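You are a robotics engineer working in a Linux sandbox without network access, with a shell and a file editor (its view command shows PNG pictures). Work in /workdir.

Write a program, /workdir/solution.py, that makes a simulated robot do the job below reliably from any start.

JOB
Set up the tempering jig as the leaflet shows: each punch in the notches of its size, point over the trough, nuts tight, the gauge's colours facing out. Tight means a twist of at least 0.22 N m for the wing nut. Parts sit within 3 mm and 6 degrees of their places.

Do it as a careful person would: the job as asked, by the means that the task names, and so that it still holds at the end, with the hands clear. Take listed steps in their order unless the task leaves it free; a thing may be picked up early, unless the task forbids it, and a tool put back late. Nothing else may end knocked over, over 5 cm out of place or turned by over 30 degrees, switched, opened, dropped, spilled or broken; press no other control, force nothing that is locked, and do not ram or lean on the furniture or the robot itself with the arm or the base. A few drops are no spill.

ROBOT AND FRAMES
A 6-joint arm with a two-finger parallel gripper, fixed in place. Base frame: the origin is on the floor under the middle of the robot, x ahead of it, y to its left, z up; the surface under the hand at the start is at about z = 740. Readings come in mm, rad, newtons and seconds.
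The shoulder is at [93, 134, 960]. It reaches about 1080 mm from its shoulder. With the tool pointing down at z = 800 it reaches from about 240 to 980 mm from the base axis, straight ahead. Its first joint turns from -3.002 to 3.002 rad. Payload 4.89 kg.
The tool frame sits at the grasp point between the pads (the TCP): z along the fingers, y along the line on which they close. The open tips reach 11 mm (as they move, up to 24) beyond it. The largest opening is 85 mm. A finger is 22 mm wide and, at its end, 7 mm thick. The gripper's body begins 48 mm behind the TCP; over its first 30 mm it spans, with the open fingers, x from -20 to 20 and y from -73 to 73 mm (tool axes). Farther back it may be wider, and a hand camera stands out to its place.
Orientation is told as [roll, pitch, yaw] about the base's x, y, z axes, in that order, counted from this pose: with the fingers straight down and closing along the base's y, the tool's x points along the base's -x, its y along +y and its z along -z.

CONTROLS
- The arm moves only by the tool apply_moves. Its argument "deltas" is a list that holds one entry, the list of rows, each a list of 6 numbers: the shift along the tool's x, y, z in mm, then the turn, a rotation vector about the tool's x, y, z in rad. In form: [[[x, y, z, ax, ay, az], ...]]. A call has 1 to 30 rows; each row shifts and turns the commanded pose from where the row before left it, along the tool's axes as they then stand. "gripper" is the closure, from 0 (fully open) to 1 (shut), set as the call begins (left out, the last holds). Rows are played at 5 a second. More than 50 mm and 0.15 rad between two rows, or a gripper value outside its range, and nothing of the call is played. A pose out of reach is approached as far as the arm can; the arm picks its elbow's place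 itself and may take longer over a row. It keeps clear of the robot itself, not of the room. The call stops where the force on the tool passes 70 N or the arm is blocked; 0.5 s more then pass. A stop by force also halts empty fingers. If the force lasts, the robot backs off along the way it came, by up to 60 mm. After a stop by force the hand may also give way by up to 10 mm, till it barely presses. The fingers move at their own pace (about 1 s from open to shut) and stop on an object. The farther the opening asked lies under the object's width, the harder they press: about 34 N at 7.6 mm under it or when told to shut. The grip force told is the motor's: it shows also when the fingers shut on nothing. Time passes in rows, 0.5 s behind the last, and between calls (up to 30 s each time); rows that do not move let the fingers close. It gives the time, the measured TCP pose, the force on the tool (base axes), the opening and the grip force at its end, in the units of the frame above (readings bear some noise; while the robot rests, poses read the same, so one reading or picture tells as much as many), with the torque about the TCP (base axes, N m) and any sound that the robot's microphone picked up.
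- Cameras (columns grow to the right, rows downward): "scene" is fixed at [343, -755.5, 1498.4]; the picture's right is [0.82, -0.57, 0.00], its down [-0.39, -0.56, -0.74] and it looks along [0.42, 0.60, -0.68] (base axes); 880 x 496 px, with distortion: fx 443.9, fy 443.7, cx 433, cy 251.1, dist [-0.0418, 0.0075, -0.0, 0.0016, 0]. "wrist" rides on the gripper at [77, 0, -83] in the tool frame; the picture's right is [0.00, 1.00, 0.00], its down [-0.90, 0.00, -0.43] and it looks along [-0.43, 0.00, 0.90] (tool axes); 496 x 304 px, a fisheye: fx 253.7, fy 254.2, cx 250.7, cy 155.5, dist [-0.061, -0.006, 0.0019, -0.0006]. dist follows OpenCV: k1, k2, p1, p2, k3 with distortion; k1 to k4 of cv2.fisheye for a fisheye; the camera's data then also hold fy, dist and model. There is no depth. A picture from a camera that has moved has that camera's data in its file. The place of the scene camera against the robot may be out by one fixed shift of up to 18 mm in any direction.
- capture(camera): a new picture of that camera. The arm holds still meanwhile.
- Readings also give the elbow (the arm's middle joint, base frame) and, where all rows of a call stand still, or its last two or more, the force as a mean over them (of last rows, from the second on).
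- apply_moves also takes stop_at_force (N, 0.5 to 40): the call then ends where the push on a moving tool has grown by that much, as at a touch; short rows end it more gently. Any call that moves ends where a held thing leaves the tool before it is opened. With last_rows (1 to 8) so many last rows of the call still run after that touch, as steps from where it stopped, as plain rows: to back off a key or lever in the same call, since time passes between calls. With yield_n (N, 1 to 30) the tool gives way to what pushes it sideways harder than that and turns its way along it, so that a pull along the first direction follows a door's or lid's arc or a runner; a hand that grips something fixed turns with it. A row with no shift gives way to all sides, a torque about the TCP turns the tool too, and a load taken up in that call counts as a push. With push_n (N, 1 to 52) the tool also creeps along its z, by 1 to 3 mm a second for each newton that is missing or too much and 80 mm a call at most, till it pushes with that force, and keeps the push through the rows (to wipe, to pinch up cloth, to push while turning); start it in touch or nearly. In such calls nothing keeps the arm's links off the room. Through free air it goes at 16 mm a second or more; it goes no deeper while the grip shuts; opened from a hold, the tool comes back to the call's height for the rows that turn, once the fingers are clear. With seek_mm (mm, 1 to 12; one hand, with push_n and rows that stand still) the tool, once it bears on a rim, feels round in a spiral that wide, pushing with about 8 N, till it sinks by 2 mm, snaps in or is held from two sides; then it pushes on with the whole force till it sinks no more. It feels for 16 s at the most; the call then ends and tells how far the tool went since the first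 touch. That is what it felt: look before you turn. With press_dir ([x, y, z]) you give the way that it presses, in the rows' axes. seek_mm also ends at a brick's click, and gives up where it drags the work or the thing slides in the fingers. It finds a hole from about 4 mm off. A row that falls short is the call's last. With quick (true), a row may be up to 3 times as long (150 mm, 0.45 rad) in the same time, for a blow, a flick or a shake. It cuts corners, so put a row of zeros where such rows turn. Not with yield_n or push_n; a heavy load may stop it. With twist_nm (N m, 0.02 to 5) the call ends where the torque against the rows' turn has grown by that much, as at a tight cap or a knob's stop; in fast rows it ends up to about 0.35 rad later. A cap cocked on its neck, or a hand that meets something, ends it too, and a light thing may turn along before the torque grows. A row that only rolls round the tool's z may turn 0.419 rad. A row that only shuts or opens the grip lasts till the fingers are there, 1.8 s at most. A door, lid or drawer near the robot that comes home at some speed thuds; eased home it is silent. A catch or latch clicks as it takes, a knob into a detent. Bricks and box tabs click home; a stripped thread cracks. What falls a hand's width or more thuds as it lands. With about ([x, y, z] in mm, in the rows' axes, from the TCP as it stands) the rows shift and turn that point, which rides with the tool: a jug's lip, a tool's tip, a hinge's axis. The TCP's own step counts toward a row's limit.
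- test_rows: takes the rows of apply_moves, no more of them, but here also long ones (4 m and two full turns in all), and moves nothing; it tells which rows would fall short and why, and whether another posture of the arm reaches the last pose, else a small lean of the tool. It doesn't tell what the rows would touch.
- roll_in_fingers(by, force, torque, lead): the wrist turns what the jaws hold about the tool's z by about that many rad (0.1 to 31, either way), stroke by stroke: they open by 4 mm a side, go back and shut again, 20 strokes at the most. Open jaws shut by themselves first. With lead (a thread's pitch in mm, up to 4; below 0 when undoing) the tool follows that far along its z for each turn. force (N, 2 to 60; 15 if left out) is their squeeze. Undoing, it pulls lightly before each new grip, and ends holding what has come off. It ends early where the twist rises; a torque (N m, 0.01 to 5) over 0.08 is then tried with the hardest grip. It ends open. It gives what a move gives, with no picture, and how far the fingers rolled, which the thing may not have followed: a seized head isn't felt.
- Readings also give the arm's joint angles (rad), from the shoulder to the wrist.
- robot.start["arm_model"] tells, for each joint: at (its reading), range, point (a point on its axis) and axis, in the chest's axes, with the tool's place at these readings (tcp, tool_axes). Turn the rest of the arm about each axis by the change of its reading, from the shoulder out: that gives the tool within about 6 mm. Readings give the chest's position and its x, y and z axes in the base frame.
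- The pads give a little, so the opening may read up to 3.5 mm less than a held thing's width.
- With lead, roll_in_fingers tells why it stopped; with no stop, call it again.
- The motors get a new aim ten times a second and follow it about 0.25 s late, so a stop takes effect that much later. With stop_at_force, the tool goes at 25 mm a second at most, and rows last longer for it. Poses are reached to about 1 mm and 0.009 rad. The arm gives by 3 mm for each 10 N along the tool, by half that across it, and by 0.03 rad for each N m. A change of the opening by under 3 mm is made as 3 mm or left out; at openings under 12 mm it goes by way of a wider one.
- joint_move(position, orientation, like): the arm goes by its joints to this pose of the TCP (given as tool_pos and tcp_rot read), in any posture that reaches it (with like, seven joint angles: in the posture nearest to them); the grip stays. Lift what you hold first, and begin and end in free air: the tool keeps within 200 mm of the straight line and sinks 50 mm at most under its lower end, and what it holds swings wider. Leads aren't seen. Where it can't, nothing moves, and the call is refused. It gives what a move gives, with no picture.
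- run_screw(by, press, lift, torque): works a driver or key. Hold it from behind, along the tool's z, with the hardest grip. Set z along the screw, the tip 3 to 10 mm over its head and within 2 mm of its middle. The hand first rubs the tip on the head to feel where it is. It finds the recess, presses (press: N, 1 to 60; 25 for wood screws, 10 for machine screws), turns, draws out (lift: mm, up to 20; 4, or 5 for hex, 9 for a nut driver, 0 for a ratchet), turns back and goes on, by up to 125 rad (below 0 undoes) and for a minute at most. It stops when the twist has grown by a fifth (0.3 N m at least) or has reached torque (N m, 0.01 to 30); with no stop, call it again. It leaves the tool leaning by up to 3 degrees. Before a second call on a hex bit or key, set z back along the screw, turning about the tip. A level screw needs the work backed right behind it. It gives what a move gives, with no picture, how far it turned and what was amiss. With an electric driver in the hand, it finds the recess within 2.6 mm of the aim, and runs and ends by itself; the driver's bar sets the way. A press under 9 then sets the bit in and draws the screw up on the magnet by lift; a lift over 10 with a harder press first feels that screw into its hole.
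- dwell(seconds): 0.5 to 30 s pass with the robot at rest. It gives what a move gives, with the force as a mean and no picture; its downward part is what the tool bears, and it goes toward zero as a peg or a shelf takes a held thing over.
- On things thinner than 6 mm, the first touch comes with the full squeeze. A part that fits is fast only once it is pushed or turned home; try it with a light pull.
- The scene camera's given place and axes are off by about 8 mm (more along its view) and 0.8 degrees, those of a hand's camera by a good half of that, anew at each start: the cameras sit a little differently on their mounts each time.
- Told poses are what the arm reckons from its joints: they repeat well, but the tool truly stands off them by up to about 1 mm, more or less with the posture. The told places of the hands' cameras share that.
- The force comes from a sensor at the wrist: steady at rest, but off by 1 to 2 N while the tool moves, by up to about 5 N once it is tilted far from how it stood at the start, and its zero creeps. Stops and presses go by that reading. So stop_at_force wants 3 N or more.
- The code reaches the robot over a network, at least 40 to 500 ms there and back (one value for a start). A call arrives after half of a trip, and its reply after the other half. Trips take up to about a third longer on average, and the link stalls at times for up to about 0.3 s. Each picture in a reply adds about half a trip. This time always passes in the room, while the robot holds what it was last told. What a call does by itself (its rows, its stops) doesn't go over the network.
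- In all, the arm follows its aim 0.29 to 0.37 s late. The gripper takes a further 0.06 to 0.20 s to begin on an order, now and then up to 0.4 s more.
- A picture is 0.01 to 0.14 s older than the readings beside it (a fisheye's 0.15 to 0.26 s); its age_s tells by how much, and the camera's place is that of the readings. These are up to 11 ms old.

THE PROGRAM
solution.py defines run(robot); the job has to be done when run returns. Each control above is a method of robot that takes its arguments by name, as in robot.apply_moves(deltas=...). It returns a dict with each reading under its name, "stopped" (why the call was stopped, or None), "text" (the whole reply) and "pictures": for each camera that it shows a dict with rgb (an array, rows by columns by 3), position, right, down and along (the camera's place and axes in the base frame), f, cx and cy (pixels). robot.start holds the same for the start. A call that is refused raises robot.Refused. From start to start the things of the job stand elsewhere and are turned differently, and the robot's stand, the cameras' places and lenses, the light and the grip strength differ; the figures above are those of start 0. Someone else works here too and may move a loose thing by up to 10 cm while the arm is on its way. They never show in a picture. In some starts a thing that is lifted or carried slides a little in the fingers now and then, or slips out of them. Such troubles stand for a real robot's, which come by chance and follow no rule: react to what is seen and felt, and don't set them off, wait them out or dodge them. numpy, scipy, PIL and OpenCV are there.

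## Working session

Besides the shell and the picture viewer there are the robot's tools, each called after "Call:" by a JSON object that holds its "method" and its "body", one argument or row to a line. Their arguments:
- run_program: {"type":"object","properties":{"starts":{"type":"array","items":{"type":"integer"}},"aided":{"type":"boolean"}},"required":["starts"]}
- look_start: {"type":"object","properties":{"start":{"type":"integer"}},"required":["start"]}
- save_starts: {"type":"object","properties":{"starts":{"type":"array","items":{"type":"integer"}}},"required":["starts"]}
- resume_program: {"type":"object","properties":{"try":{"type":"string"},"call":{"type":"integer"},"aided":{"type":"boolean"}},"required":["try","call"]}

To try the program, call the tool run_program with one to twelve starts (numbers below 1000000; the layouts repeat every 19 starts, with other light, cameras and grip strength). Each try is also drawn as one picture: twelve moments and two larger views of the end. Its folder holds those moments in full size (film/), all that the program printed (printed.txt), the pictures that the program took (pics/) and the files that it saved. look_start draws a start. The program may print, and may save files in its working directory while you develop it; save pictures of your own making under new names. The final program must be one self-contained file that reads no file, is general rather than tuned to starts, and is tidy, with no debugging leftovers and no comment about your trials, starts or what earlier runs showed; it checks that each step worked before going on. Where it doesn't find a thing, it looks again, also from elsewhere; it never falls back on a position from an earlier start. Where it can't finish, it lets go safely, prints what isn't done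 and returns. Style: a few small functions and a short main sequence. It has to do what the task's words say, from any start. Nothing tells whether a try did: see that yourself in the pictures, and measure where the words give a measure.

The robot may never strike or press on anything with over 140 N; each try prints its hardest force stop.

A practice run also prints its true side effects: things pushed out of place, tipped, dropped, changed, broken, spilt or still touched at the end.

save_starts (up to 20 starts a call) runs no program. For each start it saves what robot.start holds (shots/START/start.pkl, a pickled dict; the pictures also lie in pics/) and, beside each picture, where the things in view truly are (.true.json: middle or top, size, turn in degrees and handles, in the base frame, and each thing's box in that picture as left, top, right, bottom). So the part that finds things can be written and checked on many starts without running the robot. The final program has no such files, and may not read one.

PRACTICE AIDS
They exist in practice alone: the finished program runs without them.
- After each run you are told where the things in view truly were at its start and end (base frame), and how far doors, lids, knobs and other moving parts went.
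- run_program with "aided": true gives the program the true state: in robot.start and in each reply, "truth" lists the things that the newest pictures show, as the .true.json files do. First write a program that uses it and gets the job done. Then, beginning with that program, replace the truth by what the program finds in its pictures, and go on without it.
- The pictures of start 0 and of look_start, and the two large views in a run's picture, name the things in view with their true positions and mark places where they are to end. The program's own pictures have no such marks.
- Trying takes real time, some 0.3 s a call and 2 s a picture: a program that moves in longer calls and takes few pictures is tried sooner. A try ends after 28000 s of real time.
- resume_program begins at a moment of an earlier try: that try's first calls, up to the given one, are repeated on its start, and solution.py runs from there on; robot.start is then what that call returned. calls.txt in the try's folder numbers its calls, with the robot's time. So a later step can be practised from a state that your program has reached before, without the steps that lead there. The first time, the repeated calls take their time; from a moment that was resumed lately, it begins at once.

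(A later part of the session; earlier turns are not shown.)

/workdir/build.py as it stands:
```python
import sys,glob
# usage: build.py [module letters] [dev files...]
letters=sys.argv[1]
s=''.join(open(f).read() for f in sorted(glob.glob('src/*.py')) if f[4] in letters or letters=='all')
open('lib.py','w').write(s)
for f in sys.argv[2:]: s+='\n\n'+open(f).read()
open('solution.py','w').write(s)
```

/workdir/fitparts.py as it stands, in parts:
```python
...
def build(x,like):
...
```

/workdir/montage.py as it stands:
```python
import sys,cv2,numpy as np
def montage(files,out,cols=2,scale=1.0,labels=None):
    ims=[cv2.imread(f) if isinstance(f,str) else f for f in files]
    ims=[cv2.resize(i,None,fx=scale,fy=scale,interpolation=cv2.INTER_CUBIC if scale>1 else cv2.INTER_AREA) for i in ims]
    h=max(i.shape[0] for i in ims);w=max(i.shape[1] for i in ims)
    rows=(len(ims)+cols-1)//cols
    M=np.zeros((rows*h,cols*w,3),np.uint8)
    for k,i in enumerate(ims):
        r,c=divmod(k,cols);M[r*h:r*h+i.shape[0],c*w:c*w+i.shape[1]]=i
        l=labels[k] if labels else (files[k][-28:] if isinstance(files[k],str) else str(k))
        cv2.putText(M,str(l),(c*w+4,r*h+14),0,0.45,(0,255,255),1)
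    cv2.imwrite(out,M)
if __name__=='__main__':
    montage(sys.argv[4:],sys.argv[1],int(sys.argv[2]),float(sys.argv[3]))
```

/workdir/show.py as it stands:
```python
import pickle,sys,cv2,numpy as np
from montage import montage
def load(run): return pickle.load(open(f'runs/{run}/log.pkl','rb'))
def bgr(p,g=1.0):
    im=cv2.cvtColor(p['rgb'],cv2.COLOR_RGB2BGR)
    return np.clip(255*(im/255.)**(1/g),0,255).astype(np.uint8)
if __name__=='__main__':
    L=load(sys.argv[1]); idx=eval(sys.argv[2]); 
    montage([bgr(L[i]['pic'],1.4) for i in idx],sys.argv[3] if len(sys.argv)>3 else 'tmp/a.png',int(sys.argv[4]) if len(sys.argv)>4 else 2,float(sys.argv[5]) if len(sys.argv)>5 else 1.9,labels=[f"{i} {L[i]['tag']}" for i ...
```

Call:
{"method": "run_program", "body": {
  "starts": [0,1,2,3,4,5],
  "aided": true
}}

```text
start 0: the program ran to its end; ended at 237 s after 141 calls; force stops 0; side effects: none; picture: runs/007_start0/film.png
truly, at the start (base frame, mm): tempering jig base middle [695.0, -55.0, 784.0], turned -90.0 degrees; firebrick strip middle [718.0, 150.0, 748.0], turned 1.0 degrees; copper comb middle [719.0, 191.0, 749.0], turned -1.0 degrees; steel comb middle [710.0, 250.0, 757.0], turned 0.0 degrees; quench trough middle [840.0, -45.0, 748.0], turned -90.0 degrees; small hardened punch middle [816.0, -335.0, 748.0], turned -82.0 degrees; medium hardened punch middle [378.0, -166.0, 749.0], turned 22.0 degrees; large hardened punch middle [739.0, -291.0, 751.0], turned -98.0 degrees; large hardened punch middle [639.0, -309.0, 751.0], turned -86.0 degrees; medium hardened punch middle [955.0, -322.0, 749.0], turned 3.0 degrees; small hardened punch middle [688.0, -284.0, 748.0], turned -90.0 degrees; clamp bar middle [602.0, 325.0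, 751.0], turned 179.0 degrees; spacer sleeve middle [985.0, -434.0, 762.0], turned 98.0 degrees; brass collar middle [541.0, -333.0, 744.0], turned 109.0 degrees; spacer sleeve middle [627.0, -430.0, 762.0], turned 41.0 degrees; brass collar middle [514.0, -197.0, 744.0], turned 161.0 degrees
truly, at the end (base frame, mm): tempering jig base middle [695.0, -55.0, 784.0], turned -90.0 degrees; firebrick strip middle [718.0, 150.0, 748.0], turned 1.0 degrees; copper comb middle [719.0, 191.0, 749.0], turned -1.0 degrees; steel comb middle [710.0, 250.0, 757.0], turned 0.0 degrees; quench trough middle [840.0, -45.0, 748.0], turned -90.0 degrees; small hardened punch middle [816.0, -335.0, 748.0], turned -82.0 degrees; medium hardened punch middle [378.0, -166.0, 749.0], turned 22.0 degrees; large hardened punch middle [739.0, -291.0, 751.0], turned -98.0 degrees; large hardened punch middle [639.0, -309.0, 751.0], turned -86.0 degrees; medium hardened punch middle [955.0, -322.0, 749.0], turned 3.0 degrees; small hardened punch middle [688.0, -284.0, 748.0], turned -90.0 degrees; clamp bar middle [602.0, 325.0, 751.0], turned 179.0 degrees; spacer sleeve middle [985.0, -434.0, 762.0], turned 98.0 degrees; brass collar middle [541.0, -333.0, 744.0], turned 109.0 degrees; spacer sleeve middle [627.0, -430.0, 762.0], turned 41.0 degrees; brass collar middle [514.0, -197.0, 744.0], turned 161.0 degrees
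0.0, 1.0]]
stopped in row 9: the force on the tool changed by as much as was asked; the commanded pose now lies on the row's line, as far along as the tool got
TABLE 40 40.4 (np.float64(762.5), array([ 0.16, -0.19,  1.1 ]), "stopped in row 9: the force on the tool changed by as much as was asked; the commanded pose now lies on the row's line, as far along as the tool got") 762.5 [-0.14 -0.25  1.06]
time_s: 150.8
tool_pos: [429.2, -329.4, 764.1]
tcp_rot: [0.0, 0.002, 0.0]
wrist_force: [0.0, -0.2, 0.6]
torque: [0.06, 0.02, 0.02]
gripper_width: 20.4
grasp_force: 0.0
joint angles: [-1.002, 0.436, 0.0, 2.178, 2.613, 1.573, -1.002]
elbow: [162.9, -148.0, 1344.9]
joints allow a turn about the tool's z of: [4.014, -1.92]
chest position: [0.0, -0.1, 960.2]
chest axes: [[1.0, 0.0, 0.0], [0.0, 1.0, 0.0], [0.0, 0.0, 1.0]]
stopped in row 8: the force on the tool changed by as much as was asked; the commanded pose now lies on the row's line, as far along as the tool got
TABLE 20 20.4 (np.float64(764.1), array([0.1 , 0.  , 0.79]), "stopped in row 8: the force on the tool changed by as much as was asked; the commanded pose now lies on the row's line, as far along as the tool got") 764.2 [ 0.15 -0.06  0.57]
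time_s: 159.1
tool_pos: [430.3, -329.6, 763.8]
tcp_rot: [0.0, 0.002, 0.0]
wrist_force: [-0.3, -0.2, 0.7]
torque: [0.06, -0.01, 0.01]
gripper_width: 0.0
grasp_force: 24.7
joint angles: [-1.0, 0.438, 0.0, 2.175, 2.613, 1.573, -1.002]
elbow: [163.0, -148.1, 1344.9]
joints allow a turn about the tool's z of: [4.014, -1.92]
chest position: [0.0, -0.1, 960.2]
chest axes: [[1.0, 0.0, 0.0], [0.0, 1.0, 0.0], [0.0, 0.0, 1.0]]
stopped in row 8: the force on the tool changed by as much as was asked; the commanded pose now lies on the row's line, as far along as the tool got
TABLE 0 0.0 (np.float64(763.8), array([-0.14,  0.03,  1.08]), "stopped in row 8: the force on the tool changed by as much as was asked; the commanded pose now lies on the row's line, as far along as the tool got") 763.8 [-0.05 -0.04  0.94]
small 0 [0.4 0.4 0.4 1.2 1.2 0.4 0.4 0.4] [ 0.4  -0.9  -0.11] [0. 0. 0.]
small 1 [0.9 0.8 0.8 0.8 0.8 0.8 0.8 0.8] [-0.5   0.8   0.01] [0. 0. 0.]
small 2 [0.   0.   0.   1.09 1.09 0.19 0.19 0.19] [ 0.6  -0.7   0.19] [0. 0. 0.]
small 3 [0. 7. 7. 7. 7. 7. 7. 7.] [-0.   0.1  0. ] [7.   6.   0.01]
small 4 [0. 0. 0. 0. 0. 0. 0. 0.] [0. 0. 0.] [0. 0. 0.]
small 5 [8.99 8.99 8.99 8.99 8.99 8.99 8.99 8.99] [ 0.  -0.1  0. ] [-7.   -5.01  8.99]
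real 172.66004824638367 1798164069.9466588

start 1: the program ran to its end; ended at 102 s after 66 calls; force stops 0; side effects: none; picture: runs/007_start1/film.png
truly, at the start (base frame, mm): tempering jig base middle [695.0, -105.0, 784.0], turned -90.0 degrees; firebrick strip middle [758.0, 106.0, 748.0], turned -12.0 degrees; copper comb middle [729.0, 189.0, 749.0], turned -2.0 degrees; steel comb middle [558.0, 88.0, 757.0], turned 84.0 degrees; quench trough middle [846.0, -71.0, 748.0], turned -93.0 degrees; small hardened punch middle [839.0, -313.0, 748.0], turned -94.0 degrees; medium hardened punch middle [710.0, -308.0, 749.0], turned -12.0 degrees; large hardened punch middle [705.0, -372.0, 751.0], turned 4.0 degrees; large hardened punch middle [523.0, -118.0, 751.0], turned -95.0 degrees; medium hardened punch middle [921.0, -436.0, 749.0], turned 42.0 degrees; small hardened punch middle [497.0, -267.0, 748.0], turned 125.0 degrees; clamp bar middle [719.0, 235.0, 751.0], turned -1.0 degrees; spacer sleeve middle [598.0, -434.0, 762.0], turned -174.0 degrees; brass collar middle [836.0, -411.0, 744.0], turned -17.0 degrees; spacer sleeve middle [570.0, -534.0, 762.0], turned -122.0 degrees; brass collar middle [426.0, -298.0, 744.0], turned -79.0 degrees
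truly, at the end (base frame, mm): tempering jig base middle [695.0, -105.0, 784.0], turned -90.0 degrees; firebrick strip middle [758.0, 106.0, 748.0], turned -12.0 degrees; copper comb middle [729.0, 189.0, 749.0], turned -2.0 degrees; steel comb middle [558.0, 88.0, 757.0], turned 84.0 degrees; quench trough middle [846.0, -71.0, 748.0], turned -93.0 degrees; small hardened punch middle [839.0, -313.0, 748.0], turned -94.0 degrees; medium hardened punch middle [710.0, -308.0, 749.0], turned -12.0 degrees; large hardened punch middle [705.0, -372.0, 751.0], turned 4.0 degrees; large hardened punch middle [523.0, -118.0, 751.0], turned -95.0 degrees; medium hardened punch middle [921.0, -436.0, 749.0], turned 42.0 degrees; small hardened punch middle [497.0, -267.0, 748.0], turned 125.0 degrees; clamp bar middle [719.0, 235.0, 751.0], turned -1.0 degrees; spacer sleeve middle [598.0, -434.0, 762.0], turned -174.0 degrees; brass collar middle [836.0, -411.0, 744.0], turned -17.0 degrees; spacer sleeve middle [570.0, -534.0, 762.0], turned -122.0 degrees; brass collar middle [426.0, -298.0, 744.0], turned -79.0 degrees
 'yaw': -90.0, 'tilt': 0, 'foot_top_z': [740.0, 829.0]} 1798163897.6446502
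err [-0.22  0.39 -0.38] [-1.18  0.    3.82] [0.499, -0.098, 0.0, 1.948, 1.564, 1.658, -0.284] -0.289
err [-1.08 -0.56 -0.44] [-1.41  0.   -1.91] [-0.002, -0.094, 0.0, 1.946, 1.564, 1.658, -0.291] -0.289
err [ 0.28 -0.09  0.5 ] [-1.7   2.   -0.95] [-0.503, -0.098, 0.0, 1.95, 1.562, 1.658, -0.29] -0.289
err [ 0.32  0.4  -1.05] [ 2.59 -3.   -1.91] [-1.0, -0.101, 0.0, 1.948, 1.564, 1.66, -0.29] -0.289
err [ 0.36 -0.38  0.32] [-0. -0.  0.] [-1.452, -0.098, 0.0, 1.95, 1.564, 1.66, -0.288] -0.289
err [-0.3   0.31  0.16] [ 2.3  -0.   -1.98] [-1.199, 0.436, 0.0, 1.33, 1.62, 1.602, -0.197] -0.197
err [-0.45 -0.28 -0.98] [-2.44 -3.    2.96] [-0.852, 0.435, 0.0, 1.33, 1.62, 1.597, -0.195] -0.197
err [-0.64 -0.46 -0.81] [-0.3   2.    1.98] [-0.501, 0.438, 0.0, 1.326, 1.616, 1.6, -0.195] -0.197
err [0.34 0.43 0.25] [ 4.3  -2.   -1.97] [-0.148, 0.433, 0.0, 1.335, 1.623, 1.604, -0.197] -0.197
err [-0.32 -0.01 -0.96] [-7. -0.  0.] [0.199, 0.436, 0.0, 1.326, 1.614, 1.595, -0.199] -0.197
err [-0.05  0.11  0.19] [4.25 2.01 4.94] [0.522, 0.436, 0.0, 1.332, 1.62, 1.604, -0.192] -0.197
err [-0.27  0.33  0.3 ] [-4.02 -4.99 -7.01] [0.382, 0.803, 0.0, 0.764, 1.573, 1.566, -0.173] -0.166
err [ 0.48 -0.6  -0.5 ] [-0.  4.  2.] [0.084, 0.806, 0.0, 0.754, 1.559, 1.573, -0.166] -0.166
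err [ 0.4   0.16 -0.6 ] [ 0.  0. -1.] [-0.216, 0.805, 0.0, 0.759, 1.564, 1.571, -0.168] -0.166
err [1.5  0.04 0.5 ] [-2. -4.  1.] [-0.517, 0.799, 0.0, 0.771, 1.574, 1.569, -0.166] -0.166
err [-0.59 -0.01 -1.3 ] [ 7.    1.99 -3.01] [-0.764, 0.81, 0.0, 0.747, 1.557, 1.578, -0.168] -0.166
err [ 0.78 -0.5   1.  ] [-5.   -2.01  3.99] [-0.99, 0.803, 0.0, 0.766, 1.569, 1.566, -0.164] -0.166
TOUCH 85 85.1 (np.float64(760.7), array([-0.04, -0.24,  1.1 ]), "stopped in row 17: the force on the tool changed by as much as was asked; the commanded pose now lies on the row's line, as far along as the tool got") 760.7 [-0.1  -0.31  0.71]
TOUCH 40 39.9 (np.float64(772.2), array([ 0.28, -0.02,  0.57]), "stopped in row 9: the force on the tool changed by as much as was asked; the commanded pose now lies on the row's line, as far along as the tool got") 772.2 [ 0.26 -0.01  0.47]
TOUCH 0 0.0 (np.float64(773.6), array([0.06, 0.  , 0.4 ]), "stopped in row 8: the force on the tool changed by as much as was asked; the commanded pose now lies on the row's line, as far along as the tool got") 773.6 [-0.14 -0.06  0.54]
real 84.87367486953735 1798163982.5179296

start 2: the program ran to its end; ended at 100 s after 66 calls; force stops 0; side effects: none; picture: runs/007_start2/film.png
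truly, at the start (base frame, mm): tempering jig base middle [595.0, -5.0, 784.0], turned -90.0 degrees; firebrick strip middle [510.0, 199.0, 748.0], turned -3.0 degrees; copper comb middle [681.0, 271.0, 749.0], turned 3.0 degrees; steel comb middle [616.0, 337.0, 757.0], turned 5.0 degrees; quench trough middle [740.0, 37.0, 748.0], turned -90.0 degrees; small hardened punch middle [642.0, -282.0, 748.0], turned -81.0 degrees; medium hardened punch middle [854.0, -327.0, 749.0], turned -10.0 degrees; large hardened punch middle [286.0, -72.0, 751.0], turned 170.0 degrees; large hardened punch middle [559.0, -262.0, 751.0], turned -91.0 degrees; medium hardened punch middle [712.0, -258.0, 749.0], turned -105.0 degrees; small hardened punch middle [463.0, -57.0, 748.0], turned 95.0 degrees; clamp bar middle [682.0, 405.0, 751.0], turned -173.0 degrees; spacer sleeve middle [625.0, -377.0, 762.0], turned -134.0 degrees; brass collar middle [463.0, -161.0, 744.0], turned 123.0 degrees; spacer sleeve middle [458.0, -502.0, 762.0], turned -16.0 degrees; brass collar middle [521.0, -392.0, 744.0], turned 166.0 degrees
truly, at the end (base frame, mm): tempering jig base middle [595.0, -5.0, 784.0], turned -90.0 degrees; firebrick strip middle [510.0, 199.0, 748.0], turned -3.0 degrees; copper comb middle [681.0, 271.0, 749.0], turned 3.0 degrees; steel comb middle [616.0, 337.0, 757.0], turned 5.0 degrees; quench trough middle [740.0, 37.0, 748.0], turned -90.0 degrees; small hardened punch middle [642.0, -282.0, 748.0], turned -81.0 degrees; medium hardened punch middle [854.0, -327.0, 749.0], turned -10.0 degrees; large hardened punch middle [286.0, -72.0, 751.0], turned 170.0 degrees; large hardened punch middle [559.0, -262.0, 751.0], turned -91.0 degrees; medium hardened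 punch middle [712.0, -258.0, 749.0], turned -105.0 degrees; small hardened punch middle [463.0, -57.0, 748.0], turned 95.0 degrees; clamp bar middle [682.0, 405.0, 751.0], turned -173.0 degrees; spacer sleeve middle [625.0, -377.0, 762.0], turned -134.0 degrees; brass collar middle [463.0, -161.0, 744.0], turned 123.0 degrees; spacer sleeve middle [458.0, -502.0, 762.0], turned -16.0 degrees; brass collar middle [521.0, -392.0, 744.0], turned 166.0 degrees
.0], 'yaw': -90.0, 'tilt': 0, 'foot_top_z': [740.0, 829.0]} 1798163899.7021744
err [0.73 0.33 0.12] [-1.7   2.   -0.95] [0.497, -0.098, 0.0, 1.95, 1.56, 1.658, -0.29] -0.289
err [-0.25 -0.08 -0.08] [-3.59 -3.    1.91] [-0.003, -0.099, 0.0, 1.95, 1.566, 1.655, -0.29] -0.289
err [-0.79  0.11 -1.08] [ 0.3   2.   -0.96] [-0.499, -0.094, 0.0, 1.944, 1.56, 1.66, -0.288] -0.289
err [ 0.66  0.15 -0.63] [ 4.76 -5.01 -5.73] [-0.998, -0.103, 0.0, 1.951, 1.567, 1.662, -0.291] -0.289
err [ 0.16 -0.23 -0.37] [-0.59  0.    1.91] [-1.452, -0.098, 0.0, 1.948, 1.562, 1.658, -0.288] -0.289
err [ 0.44 -0.09  0.98] [ 0. -2. -0.] [-1.199, 0.435, 0.0, 1.335, 1.623, 1.6, -0.199] -0.197
err [-0.54 -0.5  -0.69] [-4.85  4.   -0.98] [-0.852, 0.44, 0.0, 1.323, 1.611, 1.597, -0.199] -0.197
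err [ 0.06 -0.    0.41] [ 7. -1.  0.] [-0.497, 0.435, 0.0, 1.333, 1.625, 1.606, -0.194] -0.197
err [-0.7  -0.12 -0.  ] [-7.15  2.    1.  ] [-0.152, 0.44, 0.0, 1.325, 1.613, 1.595, -0.199] -0.197
err [-0.91 -0.48  0.67] [ 3.  2. -0.] [0.201, 0.438, 0.0, 1.328, 1.618, 1.604, -0.197] -0.197
err [0.54 0.49 0.28] [-0.29 -5.    1.98] [0.52, 0.431, 0.0, 1.339, 1.627, 1.599, -0.195] -0.197
err [-0.09 -0.15 -0.3 ] [ 7.    2.   -0.01] [0.386, 0.808, 0.0, 0.752, 1.56, 1.578, -0.164] -0.166
err [-0.66 -0.17  1.2 ] [-9.    2.   -0.99] [0.082, 0.81, 0.0, 0.752, 1.56, 1.562, -0.171] -0.166
err [ 0.12  0.68 -1.4 ] [2. 0. 1.] [-0.215, 0.806, 0.0, 0.752, 1.559, 1.573, -0.164] -0.166
err [-0.38 -0.13  0.1 ] [-4.   -1.99 -3.  ] [-0.517, 0.806, 0.0, 0.757, 1.566, 1.567, -0.169] -0.166
err [ 0.16 -0.52 -1.7 ] [ 5.   -2.   -0.99] [-0.766, 0.805, 0.0, 0.757, 1.564, 1.574, -0.166] -0.166
err [0.31 0.15 0.8 ] [-0. -2. -1.] [-0.986, 0.803, 0.0, 0.764, 1.569, 1.571, -0.168] -0.166
TOUCH 85 85.2 (np.float64(760.8), array([-0.62,  0.27,  0.95]), "stopped in row 18: the force on the tool changed by as much as was asked; the commanded pose now lies on the row's line, as far along as the tool got") 760.8 [-0.51  0.26  0.68]
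TOUCH 40 39.9 (np.float64(772.4), array([0.27, 0.31, 1.09]), "stopped in row 9: the force on the tool changed by as much as was asked; the commanded pose now lies on the row's line, as far along as the tool got") 772.5 [0.11 0.28 0.99]
TOUCH 0 0.0 (np.float64(773.7), array([-0.02, -0.51,  0.32]), "stopped in row 8: the force on the tool changed by as much as was asked; the commanded pose now lies on the row's line, as far along as the tool got") 773.7 [ 0.03 -0.39  0.35]
real 87.24050211906433 1798163986.9422805

start 3: the program ran to its end; ended at 101 s after 66 calls; force stops 0; side effects: none; picture: runs/007_start3/film.png
truly, at the start (base frame, mm): tempering jig base middle [695.0, -105.0, 784.0], turned -90.0 degrees; firebrick strip middle [618.0, 100.0, 748.0], turned 175.0 degrees; copper comb middle [803.0, 151.0, 749.0], turned 1.0 degrees; steel comb middle [682.0, 193.0, 757.0], turned 2.0 degrees; quench trough middle [842.0, -62.0, 748.0], turned -92.0 degrees; small hardened punch middle [787.0, -304.0, 748.0], turned -168.0 degrees; medium hardened punch middle [511.0, -353.0, 749.0], turned 90.0 degrees; large hardened punch middle [486.0, -165.0, 751.0], turned 138.0 degrees; large hardened punch middle [463.0, -253.0, 751.0], turned -172.0 degrees; medium hardened punch middle [973.0, -522.0, 749.0], turned 30.0 degrees; small hardened punch middle [678.0, -400.0, 748.0], turned -94.0 degrees; clamp bar middle [775.0, 254.0, 751.0], turned -10.0 degrees; spacer sleeve middle [536.0, -607.0, 762.0], turned 106.0 degrees; brass collar middle [642.0, -492.0, 744.0], turned 105.0 degrees; spacer sleeve middle [776.0, -429.0, 762.0], turned 117.0 degrees; brass collar middle [814.0, -357.0, 744.0], turned -136.0 degrees
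truly, at the end (base frame, mm): tempering jig base middle [695.0, -105.0, 784.0], turned -90.0 degrees; firebrick strip middle [618.0, 100.0, 748.0], turned 175.0 degrees; copper comb middle [803.0, 151.0, 749.0], turned 1.0 degrees; steel comb middle [682.0, 193.0, 757.0], turned 2.0 degrees; quench trough middle [842.0, -62.0, 748.0], turned -92.0 degrees; small hardened punch middle [787.0, -304.0, 748.0], turned -168.0 degrees; medium hardened punch middle [511.0, -353.0, 749.0], turned 90.0 degrees; large hardened punch middle [486.0, -165.0, 751.0], turned 138.0 degrees; large hardened punch middle [463.0, -253.0, 751.0], turned -172.0 degrees; medium hardened punch middle [973.0, -522.0, 749.0], turned 30.0 degrees; small hardened punch middle [678.0, -400.0, 748.0], turned -94.0 degrees; clamp bar middle [775.0, 254.0, 751.0], turned -10.0 degrees; spacer sleeve middle [536.0, -607.0, 762.0], turned 106.0 degrees; brass collar middle [642.0, -492.0, 744.0], turned 105.0 degrees; spacer sleeve middle [776.0, -429.0, 762.0], turned 117.0 degrees; brass collar middle [814.0, -357.0, 744.0], turned -136.0 degrees
 'yaw': -90.0, 'tilt': 0, 'foot_top_z': [740.0, 829.0]} 1798163932.1138089
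err [ 0.19 -0.24  0.48] [-3.18 -3.    3.82] [0.496, -0.099, 0.0, 1.951, 1.567, 1.656, -0.286] -0.289
err [-0.58  0.41 -1.65] [ 3.49  4.   -4.78] [0.002, -0.094, 0.0, 1.943, 1.559, 1.662, -0.29] -0.289
err [0.12 0.03 0.77] [-0.59 -1.    1.91] [-0.503, -0.099, 0.0, 1.951, 1.567, 1.656, -0.286] -0.289
err [-0.56 -0.37 -0.38] [-2. -2. -0.] [-1.002, -0.098, 0.0, 1.948, 1.564, 1.656, -0.291] -0.289
err [ 0.46  0.16 -0.07] [-1.11  2.   -2.86] [-1.452, -0.098, 0.0, 1.948, 1.56, 1.658, -0.293] -0.289
err [-0.23 -0.05 -0.34] [3.7  2.   1.97] [-1.197, 0.436, 0.0, 1.33, 1.618, 1.604, -0.194] -0.197
err [ 0.35  0.28 -0.15] [-1.56 -3.   -2.97] [-0.85, 0.431, 0.0, 1.337, 1.627, 1.599, -0.201] -0.197
err [-0.65 -0.3   0.31] [ 4.71 -4.    1.99] [-0.497, 0.436, 0.0, 1.333, 1.625, 1.606, -0.194] -0.197
err [ 0.46  0.13 -0.44] [-3.54  7.01 -2.95] [-0.15, 0.438, 0.0, 1.325, 1.609, 1.599, -0.201] -0.197
err [-1.17 -0.41  0.03] [ 2.67 -2.98  8.91] [0.201, 0.436, 0.0, 1.332, 1.625, 1.6, -0.188] -0.197
err [ 1.11  0.11 -0.34] [-4.55  0.01 -2.97] [0.518, 0.433, 0.0, 1.333, 1.618, 1.595, -0.202] -0.197
err [-0.24  0.47 -0.1 ] [ 0.99 -2.   -6.  ] [0.386, 0.806, 0.0, 0.756, 1.564, 1.573, -0.173] -0.166
err [ 0.72 -0.33 -1.6 ] [4. 0. 1.] [0.084, 0.805, 0.0, 0.757, 1.562, 1.574, -0.166] -0.166
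err [0.39 0.06 1.2 ] [-3. -0.  2.] [-0.218, 0.805, 0.0, 0.763, 1.566, 1.567, -0.166] -0.166
err [ 0.7 -0.1 -0.5] [-2.  3.  1.] [-0.517, 0.808, 0.0, 0.754, 1.557, 1.569, -0.166] -0.166
err [ 0.08 -0.1  -0.5 ] [-2.  0. -3.] [-0.766, 0.806, 0.0, 0.757, 1.564, 1.569, -0.169] -0.166
err [0.38 0.08 0.  ] [ 5.   -2.   -0.99] [-0.984, 0.805, 0.0, 0.761, 1.567, 1.576, -0.166] -0.166
TOUCH 85 85.2 (np.float64(760.6), array([ 0.47, -0.08,  1.07]), "stopped in row 18: the force on the tool changed by as much as was asked; the commanded pose now lies on the row's line, as far along as the tool got") 760.7 [ 0.02 -0.07  1.17]
TOUCH 40 40.4 (np.float64(772.2), array([0.23, 0.4 , 1.13]), "stopped in row 9: the force on the tool changed by as much as was asked; the commanded pose now lies on the row's line, as far along as the tool got") 772.3 [-0.12  0.53  0.86]
TOUCH 0 0.0 (np.float64(773.7), array([-0.5 , -0.79,  0.73]), "stopped in row 8: the force on the tool changed by as much as was asked; the commanded pose now lies on the row's line, as far along as the tool got") 773.8 [-0.51 -0.76  0.48]
real 77.48249959945679 1798164009.5959742

start 4: the program ran to its end; ended at 88 s after 63 calls; force stops 0; side effects: none; picture: runs/007_start4/film.png
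truly, at the start (base frame, mm): tempering jig base middle [645.0, -205.0, 784.0], turned -90.0 degrees; firebrick strip middle [565.0, -9.0, 748.0], turned -9.0 degrees; copper comb middle [655.0, 64.0, 749.0], turned 4.0 degrees; steel comb middle [610.0, 108.0, 757.0], turned 1.0 degrees; quench trough middle [797.0, -209.0, 748.0], turned -93.0 degrees; small hardened punch middle [744.0, -445.0, 748.0], turned -95.0 degrees; medium hardened punch middle [585.0, -478.0, 749.0], turned -4.0 degrees; large hardened punch middle [603.0, -388.0, 751.0], turned -5.0 degrees; large hardened punch middle [473.0, -251.0, 751.0], turned 59.0 degrees; medium hardened punch middle [788.0, -460.0, 749.0], turned -85.0 degrees; small hardened punch middle [966.0, -508.0, 748.0], turned 66.0 degrees; clamp bar middle [689.0, 151.0, 751.0], turned -4.0 degrees; spacer sleeve middle [561.0, -680.0, 762.0], turned -173.0 degrees; brass collar middle [534.0, -529.0, 744.0], turned 158.0 degrees; spacer sleeve middle [434.0, -396.0, 762.0], turned -5.0 degrees; brass collar middle [675.0, -525.0, 744.0], turned 88.0 degrees
truly, at the end (base frame, mm): tempering jig base middle [645.0, -205.0, 784.0], turned -90.0 degrees; firebrick strip middle [565.0, -9.0, 748.0], turned -9.0 degrees; copper comb middle [655.0, 64.0, 749.0], turned 4.0 degrees; steel comb middle [610.0, 108.0, 757.0], turned 1.0 degrees; quench trough middle [797.0, -209.0, 748.0], turned -93.0 degrees; small hardened punch middle [744.0, -445.0, 748.0], turned -95.0 degrees; medium hardened punch middle [585.0, -478.0, 749.0], turned -4.0 degrees; large hardened punch middle [603.0, -388.0, 751.0], turned -5.0 degrees; large hardened punch middle [473.0, -251.0, 751.0], turned 59.0 degrees; medium hardened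 punch middle [788.0, -460.0, 749.0], turned -85.0 degrees; small hardened punch middle [966.0, -508.0, 748.0], turned 66.0 degrees; clamp bar middle [689.0, 151.0, 751.0], turned -4.0 degrees; spacer sleeve middle [561.0, -680.0, 762.0], turned -173.0 degrees; brass collar middle [534.0, -529.0, 744.0], turned 158.0 degrees; spacer sleeve middle [434.0, -396.0, 762.0], turned -5.0 degrees; brass collar middle [675.0, -525.0, 744.0], turned 88.0 degrees
t_top_z': [740.0, 829.0]} 1798163933.2950354
err [ 0.13  0.39 -0.59] [-2.3   2.    0.96] [0.499, -0.096, 0.0, 1.946, 1.56, 1.658, -0.288] -0.289
err [-0.17 -0.39 -0.37] [-0.59 -1.    1.91] [-0.002, -0.098, 0.0, 1.948, 1.564, 1.658, -0.288] -0.289
err [-0.41  0.58  0.08] [ 0.88 -3.   -2.87] [-0.499, -0.098, 0.0, 1.95, 1.567, 1.658, -0.29] -0.289
err [ 0.15  0.05 -0.16] [4. 0. 0.] [-1.0, -0.098, 0.0, 1.948, 1.564, 1.662, -0.286] -0.289
err [-0.2  -0.49  0.46] [-2.  2.  0.] [-1.452, -0.096, 0.0, 1.948, 1.564, 1.658, -0.29] -0.289
err [-0.48  1.06  0.53] [-0.3   0.    1.98] [-1.197, 0.438, 0.0, 1.33, 1.62, 1.599, -0.194] -0.197
err [ 0.95 -0.29 -0.26] [-1.4   3.   -3.95] [-0.85, 0.436, 0.0, 1.328, 1.614, 1.6, -0.202] -0.197
err [-0.92 -0.34  0.57] [-0.15 -3.    0.99] [-0.499, 0.436, 0.0, 1.333, 1.625, 1.6, -0.199] -0.197
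err [0.07 0.32 0.11] [1.55 2.   2.96] [-0.148, 0.436, 0.0, 1.33, 1.618, 1.602, -0.194] -0.197
err [ 0.27 -0.23  0.14] [-4.    4.    0.01] [0.199, 0.438, 0.0, 1.328, 1.614, 1.599, -0.199] -0.197
err [0.44 0.15 0.27] [ 4.85 -2.    0.99] [0.522, 0.433, 0.0, 1.337, 1.625, 1.604, -0.195] -0.197
err [-0.56  0.62  0.1 ] [-5.    2.01 -3.99] [0.384, 0.81, 0.0, 0.752, 1.559, 1.566, -0.169] -0.166
err [ 0.29 -0.65 -0.8 ] [ 4.   -4.   -0.99] [0.084, 0.803, 0.0, 0.763, 1.569, 1.573, -0.168] -0.166
err [ 0.19 -0.03  0.  ] [2. 0. 2.] [-0.216, 0.806, 0.0, 0.757, 1.564, 1.573, -0.164] -0.166
err [-0.19 -0.2   1.1 ] [-5.  2.  1.] [-0.518, 0.808, 0.0, 0.756, 1.562, 1.566, -0.166] -0.166
err [ 0.23  0.65 -0.4 ] [ 0.01  2.   -7.  ] [-0.764, 0.806, 0.0, 0.754, 1.56, 1.571, -0.171] -0.166
err [0.59 0.14 0.  ] [-3.99 -4.01  4.99] [-0.988, 0.803, 0.0, 0.764, 1.571, 1.567, -0.161] -0.166
unreach [ 654.8  -293.97  866.6 ]
TOUCH 85 85.1 (np.float64(760.6), array([0.21, 0.5 , 0.96]), "stopped in row 17: the force on the tool changed by as much as was asked; the commanded pose now lies on the row's line, as far along as the tool got") 760.6 [0.21 0.29 0.74]
TOUCH 40 40.3 (np.float64(772.3), array([-0.42,  0.5 ,  0.7 ]), "stopped in row 10: the force on the tool changed by as much as was asked; the commanded pose now lies on the row's line, as far along as the tool got") 772.4 [-0.27  0.4   0.51]
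TOUCH 0 0.0 (np.float64(773.7), array([-0.03, -0.2 ,  0.95]), "stopped in row 8: the force on the tool changed by as much as was asked; the commanded pose now lies on the row's line, as far along as the tool got") 773.7 [-0.07 -0.31  0.87]
real 70.55627465248108 1798164003.8510127

start 5: the program ran to its end; ended at 91 s after 63 calls; force stops 0; side effects: none; picture: runs/007_start5/film.png
truly, at the start (base frame, mm): tempering jig base middle [695.0, -155.0, 784.0], turned -90.0 degrees; firebrick strip middle [746.0, 82.0, 748.0], turned 167.0 degrees; copper comb middle [523.0, 13.0, 749.0], turned 87.0 degrees; steel comb middle [690.0, 155.0, 757.0], turned -5.0 degrees; quench trough middle [840.0, -145.0, 748.0], turned -90.0 degrees; small hardened punch middle [790.0, -415.0, 748.0], turned 102.0 degrees; medium hardened punch middle [589.0, -458.0, 749.0], turned -96.0 degrees; large hardened punch middle [709.0, -427.0, 751.0], turned -97.0 degrees; large hardened punch middle [517.0, -636.0, 751.0], turned -137.0 degrees; medium hardened punch middle [841.0, -371.0, 749.0], turned -86.0 degrees; small hardened punch middle [470.0, -195.0, 748.0], turned 140.0 degrees; clamp bar middle [690.0, 202.0, 751.0], turned -1.0 degrees; spacer sleeve middle [646.0, -334.0, 762.0], turned 76.0 degrees; brass collar middle [540.0, -518.0, 744.0], turned -61.0 degrees; spacer sleeve middle [664.0, -509.0, 762.0], turned -12.0 degrees; brass collar middle [655.0, -426.0, 744.0], turned 45.0 degrees
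truly, at the end (base frame, mm): tempering jig base middle [695.0, -155.0, 784.0], turned -90.0 degrees; firebrick strip middle [746.0, 82.0, 748.0], turned 167.0 degrees; copper comb middle [523.0, 13.0, 749.0], turned 87.0 degrees; steel comb middle [690.0, 155.0, 757.0], turned -5.0 degrees; quench trough middle [840.0, -145.0, 748.0], turned -90.0 degrees; small hardened punch middle [790.0, -415.0, 748.0], turned 102.0 degrees; medium hardened punch middle [589.0, -458.0, 749.0], turned -96.0 degrees; large hardened punch middle [709.0, -427.0, 751.0], turned -97.0 degrees; large hardened punch middle [517.0, -636.0, 751.0], turned -137.0 degrees; medium hardened punch middle [841.0, -371.0, 749.0], turned -86.0 degrees; small hardened punch middle [470.0, -195.0, 748.0], turned 140.0 degrees; clamp bar middle [690.0, 202.0, 751.0], turned -1.0 degrees; spacer sleeve middle [646.0, -334.0, 762.0], turned 76.0 degrees; brass collar middle [540.0, -518.0, 744.0], turned -61.0 degrees; spacer sleeve middle [664.0, -509.0, 762.0], turned -12.0 degrees; brass collar middle [655.0, -426.0, 744.0], turned 45.0 degrees
'tilt': 0, 'foot_top_z': [740.0, 829.0]} 1798163900.5517583
err [ 0.29 -0.17 -0.12] [ 2.3  -0.   -0.96] [0.499, -0.098, 0.0, 1.95, 1.564, 1.66, -0.29] -0.289
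err [0.09 0.13 1.08] [-3.    4.    0.01] [-0.002, -0.096, 0.0, 1.948, 1.562, 1.658, -0.29] -0.289
err [ 0.11 -0.58 -1.01] [-2.29 -5.    0.95] [-0.504, -0.101, 0.0, 1.95, 1.566, 1.656, -0.291] -0.289
err [ 0.32 -0.23 -0.63] [4. 0. 0.] [-1.0, -0.098, 0.0, 1.948, 1.564, 1.662, -0.288] -0.289
err [0.3  0.03 0.3 ] [-0. -3.  0.] [-1.452, -0.101, 0.0, 1.953, 1.567, 1.658, -0.29] -0.289
err [-0.24  0.03  1.78] [-0.6   2.    3.95] [-1.199, 0.436, 0.0, 1.333, 1.621, 1.6, -0.194] -0.197
err [ 1.1   0.01 -0.54] [-1.4   2.   -3.95] [-0.85, 0.435, 0.0, 1.33, 1.616, 1.599, -0.202] -0.197
err [-0.33  0.02  0.25] [-0.3  -1.    1.98] [-0.499, 0.435, 0.0, 1.333, 1.623, 1.6, -0.195] -0.197
err [ 0.54 -0.47 -0.73] [-3.7   0.   -1.98] [-0.152, 0.435, 0.0, 1.33, 1.616, 1.597, -0.202] -0.197
err [-0.4   0.11  1.46] [ 2.  2. -0.] [0.201, 0.438, 0.0, 1.33, 1.62, 1.602, -0.195] -0.197
err [ 0.35 -0.42  0.66] [-0.61  4.    3.95] [0.52, 0.438, 0.0, 1.33, 1.616, 1.6, -0.194] -0.197
err [-0.48  0.67 -0.8 ] [-2. -2. -3.] [0.384, 0.806, 0.0, 0.754, 1.564, 1.567, -0.169] -0.166
err [-0.76  0.22 -0.7 ] [4. 2. 1.] [0.086, 0.81, 0.0, 0.749, 1.559, 1.574, -0.164] -0.166
err [ 0.09  0.08 -0.1 ] [-1.  0. -3.] [-0.216, 0.806, 0.0, 0.757, 1.564, 1.569, -0.169] -0.166
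err [ 0.25 -0.47  1.  ] [-2.99 -7.    2.99] [-0.518, 0.799, 0.0, 0.773, 1.58, 1.566, -0.166] -0.166
err [-0.33  0.54 -0.3 ] [ 0.01  4.   -5.  ] [-0.766, 0.812, 0.0, 0.747, 1.555, 1.571, -0.171] -0.166
err [ 0.99 -0.44 -0.5 ] [-0.  2.  2.] [-0.986, 0.806, 0.0, 0.756, 1.56, 1.573, -0.164] -0.166
unreach [ 704.8  -243.97  866.6 ]
TOUCH 85 85.2 (np.float64(760.7), array([-0.28,  0.01,  0.54]), "stopped in row 17: the force on the tool changed by as much as was asked; the commanded pose now lies on the row's line, as far along as the tool got") 760.7 [ 0.16 -0.11  0.41]
TOUCH 40 40.3 (np.float64(772.5), array([-0.86,  0.55,  0.6 ]), "stopped in row 9: the force on the tool changed by as much as was asked; the commanded pose now lies on the row's line, as far along as the tool got") 772.5 [-0.96  0.28  0.32]
TOUCH 0 0.0 (np.float64(773.8), array([ 1.08, -0.42,  0.53]), "stopped in row 8: the force on the tool changed by as much as was asked; the commanded pose now lies on the row's line, as far along as the tool got") 773.8 [ 0.66 -0.38  0.38]
real 80.86803603172302 1798163981.4194198
```

```bash
cd /workdir
python show.py 007_start3 "range(17)" tmp/a.png 4 0.95
```

```text
(no output)
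```

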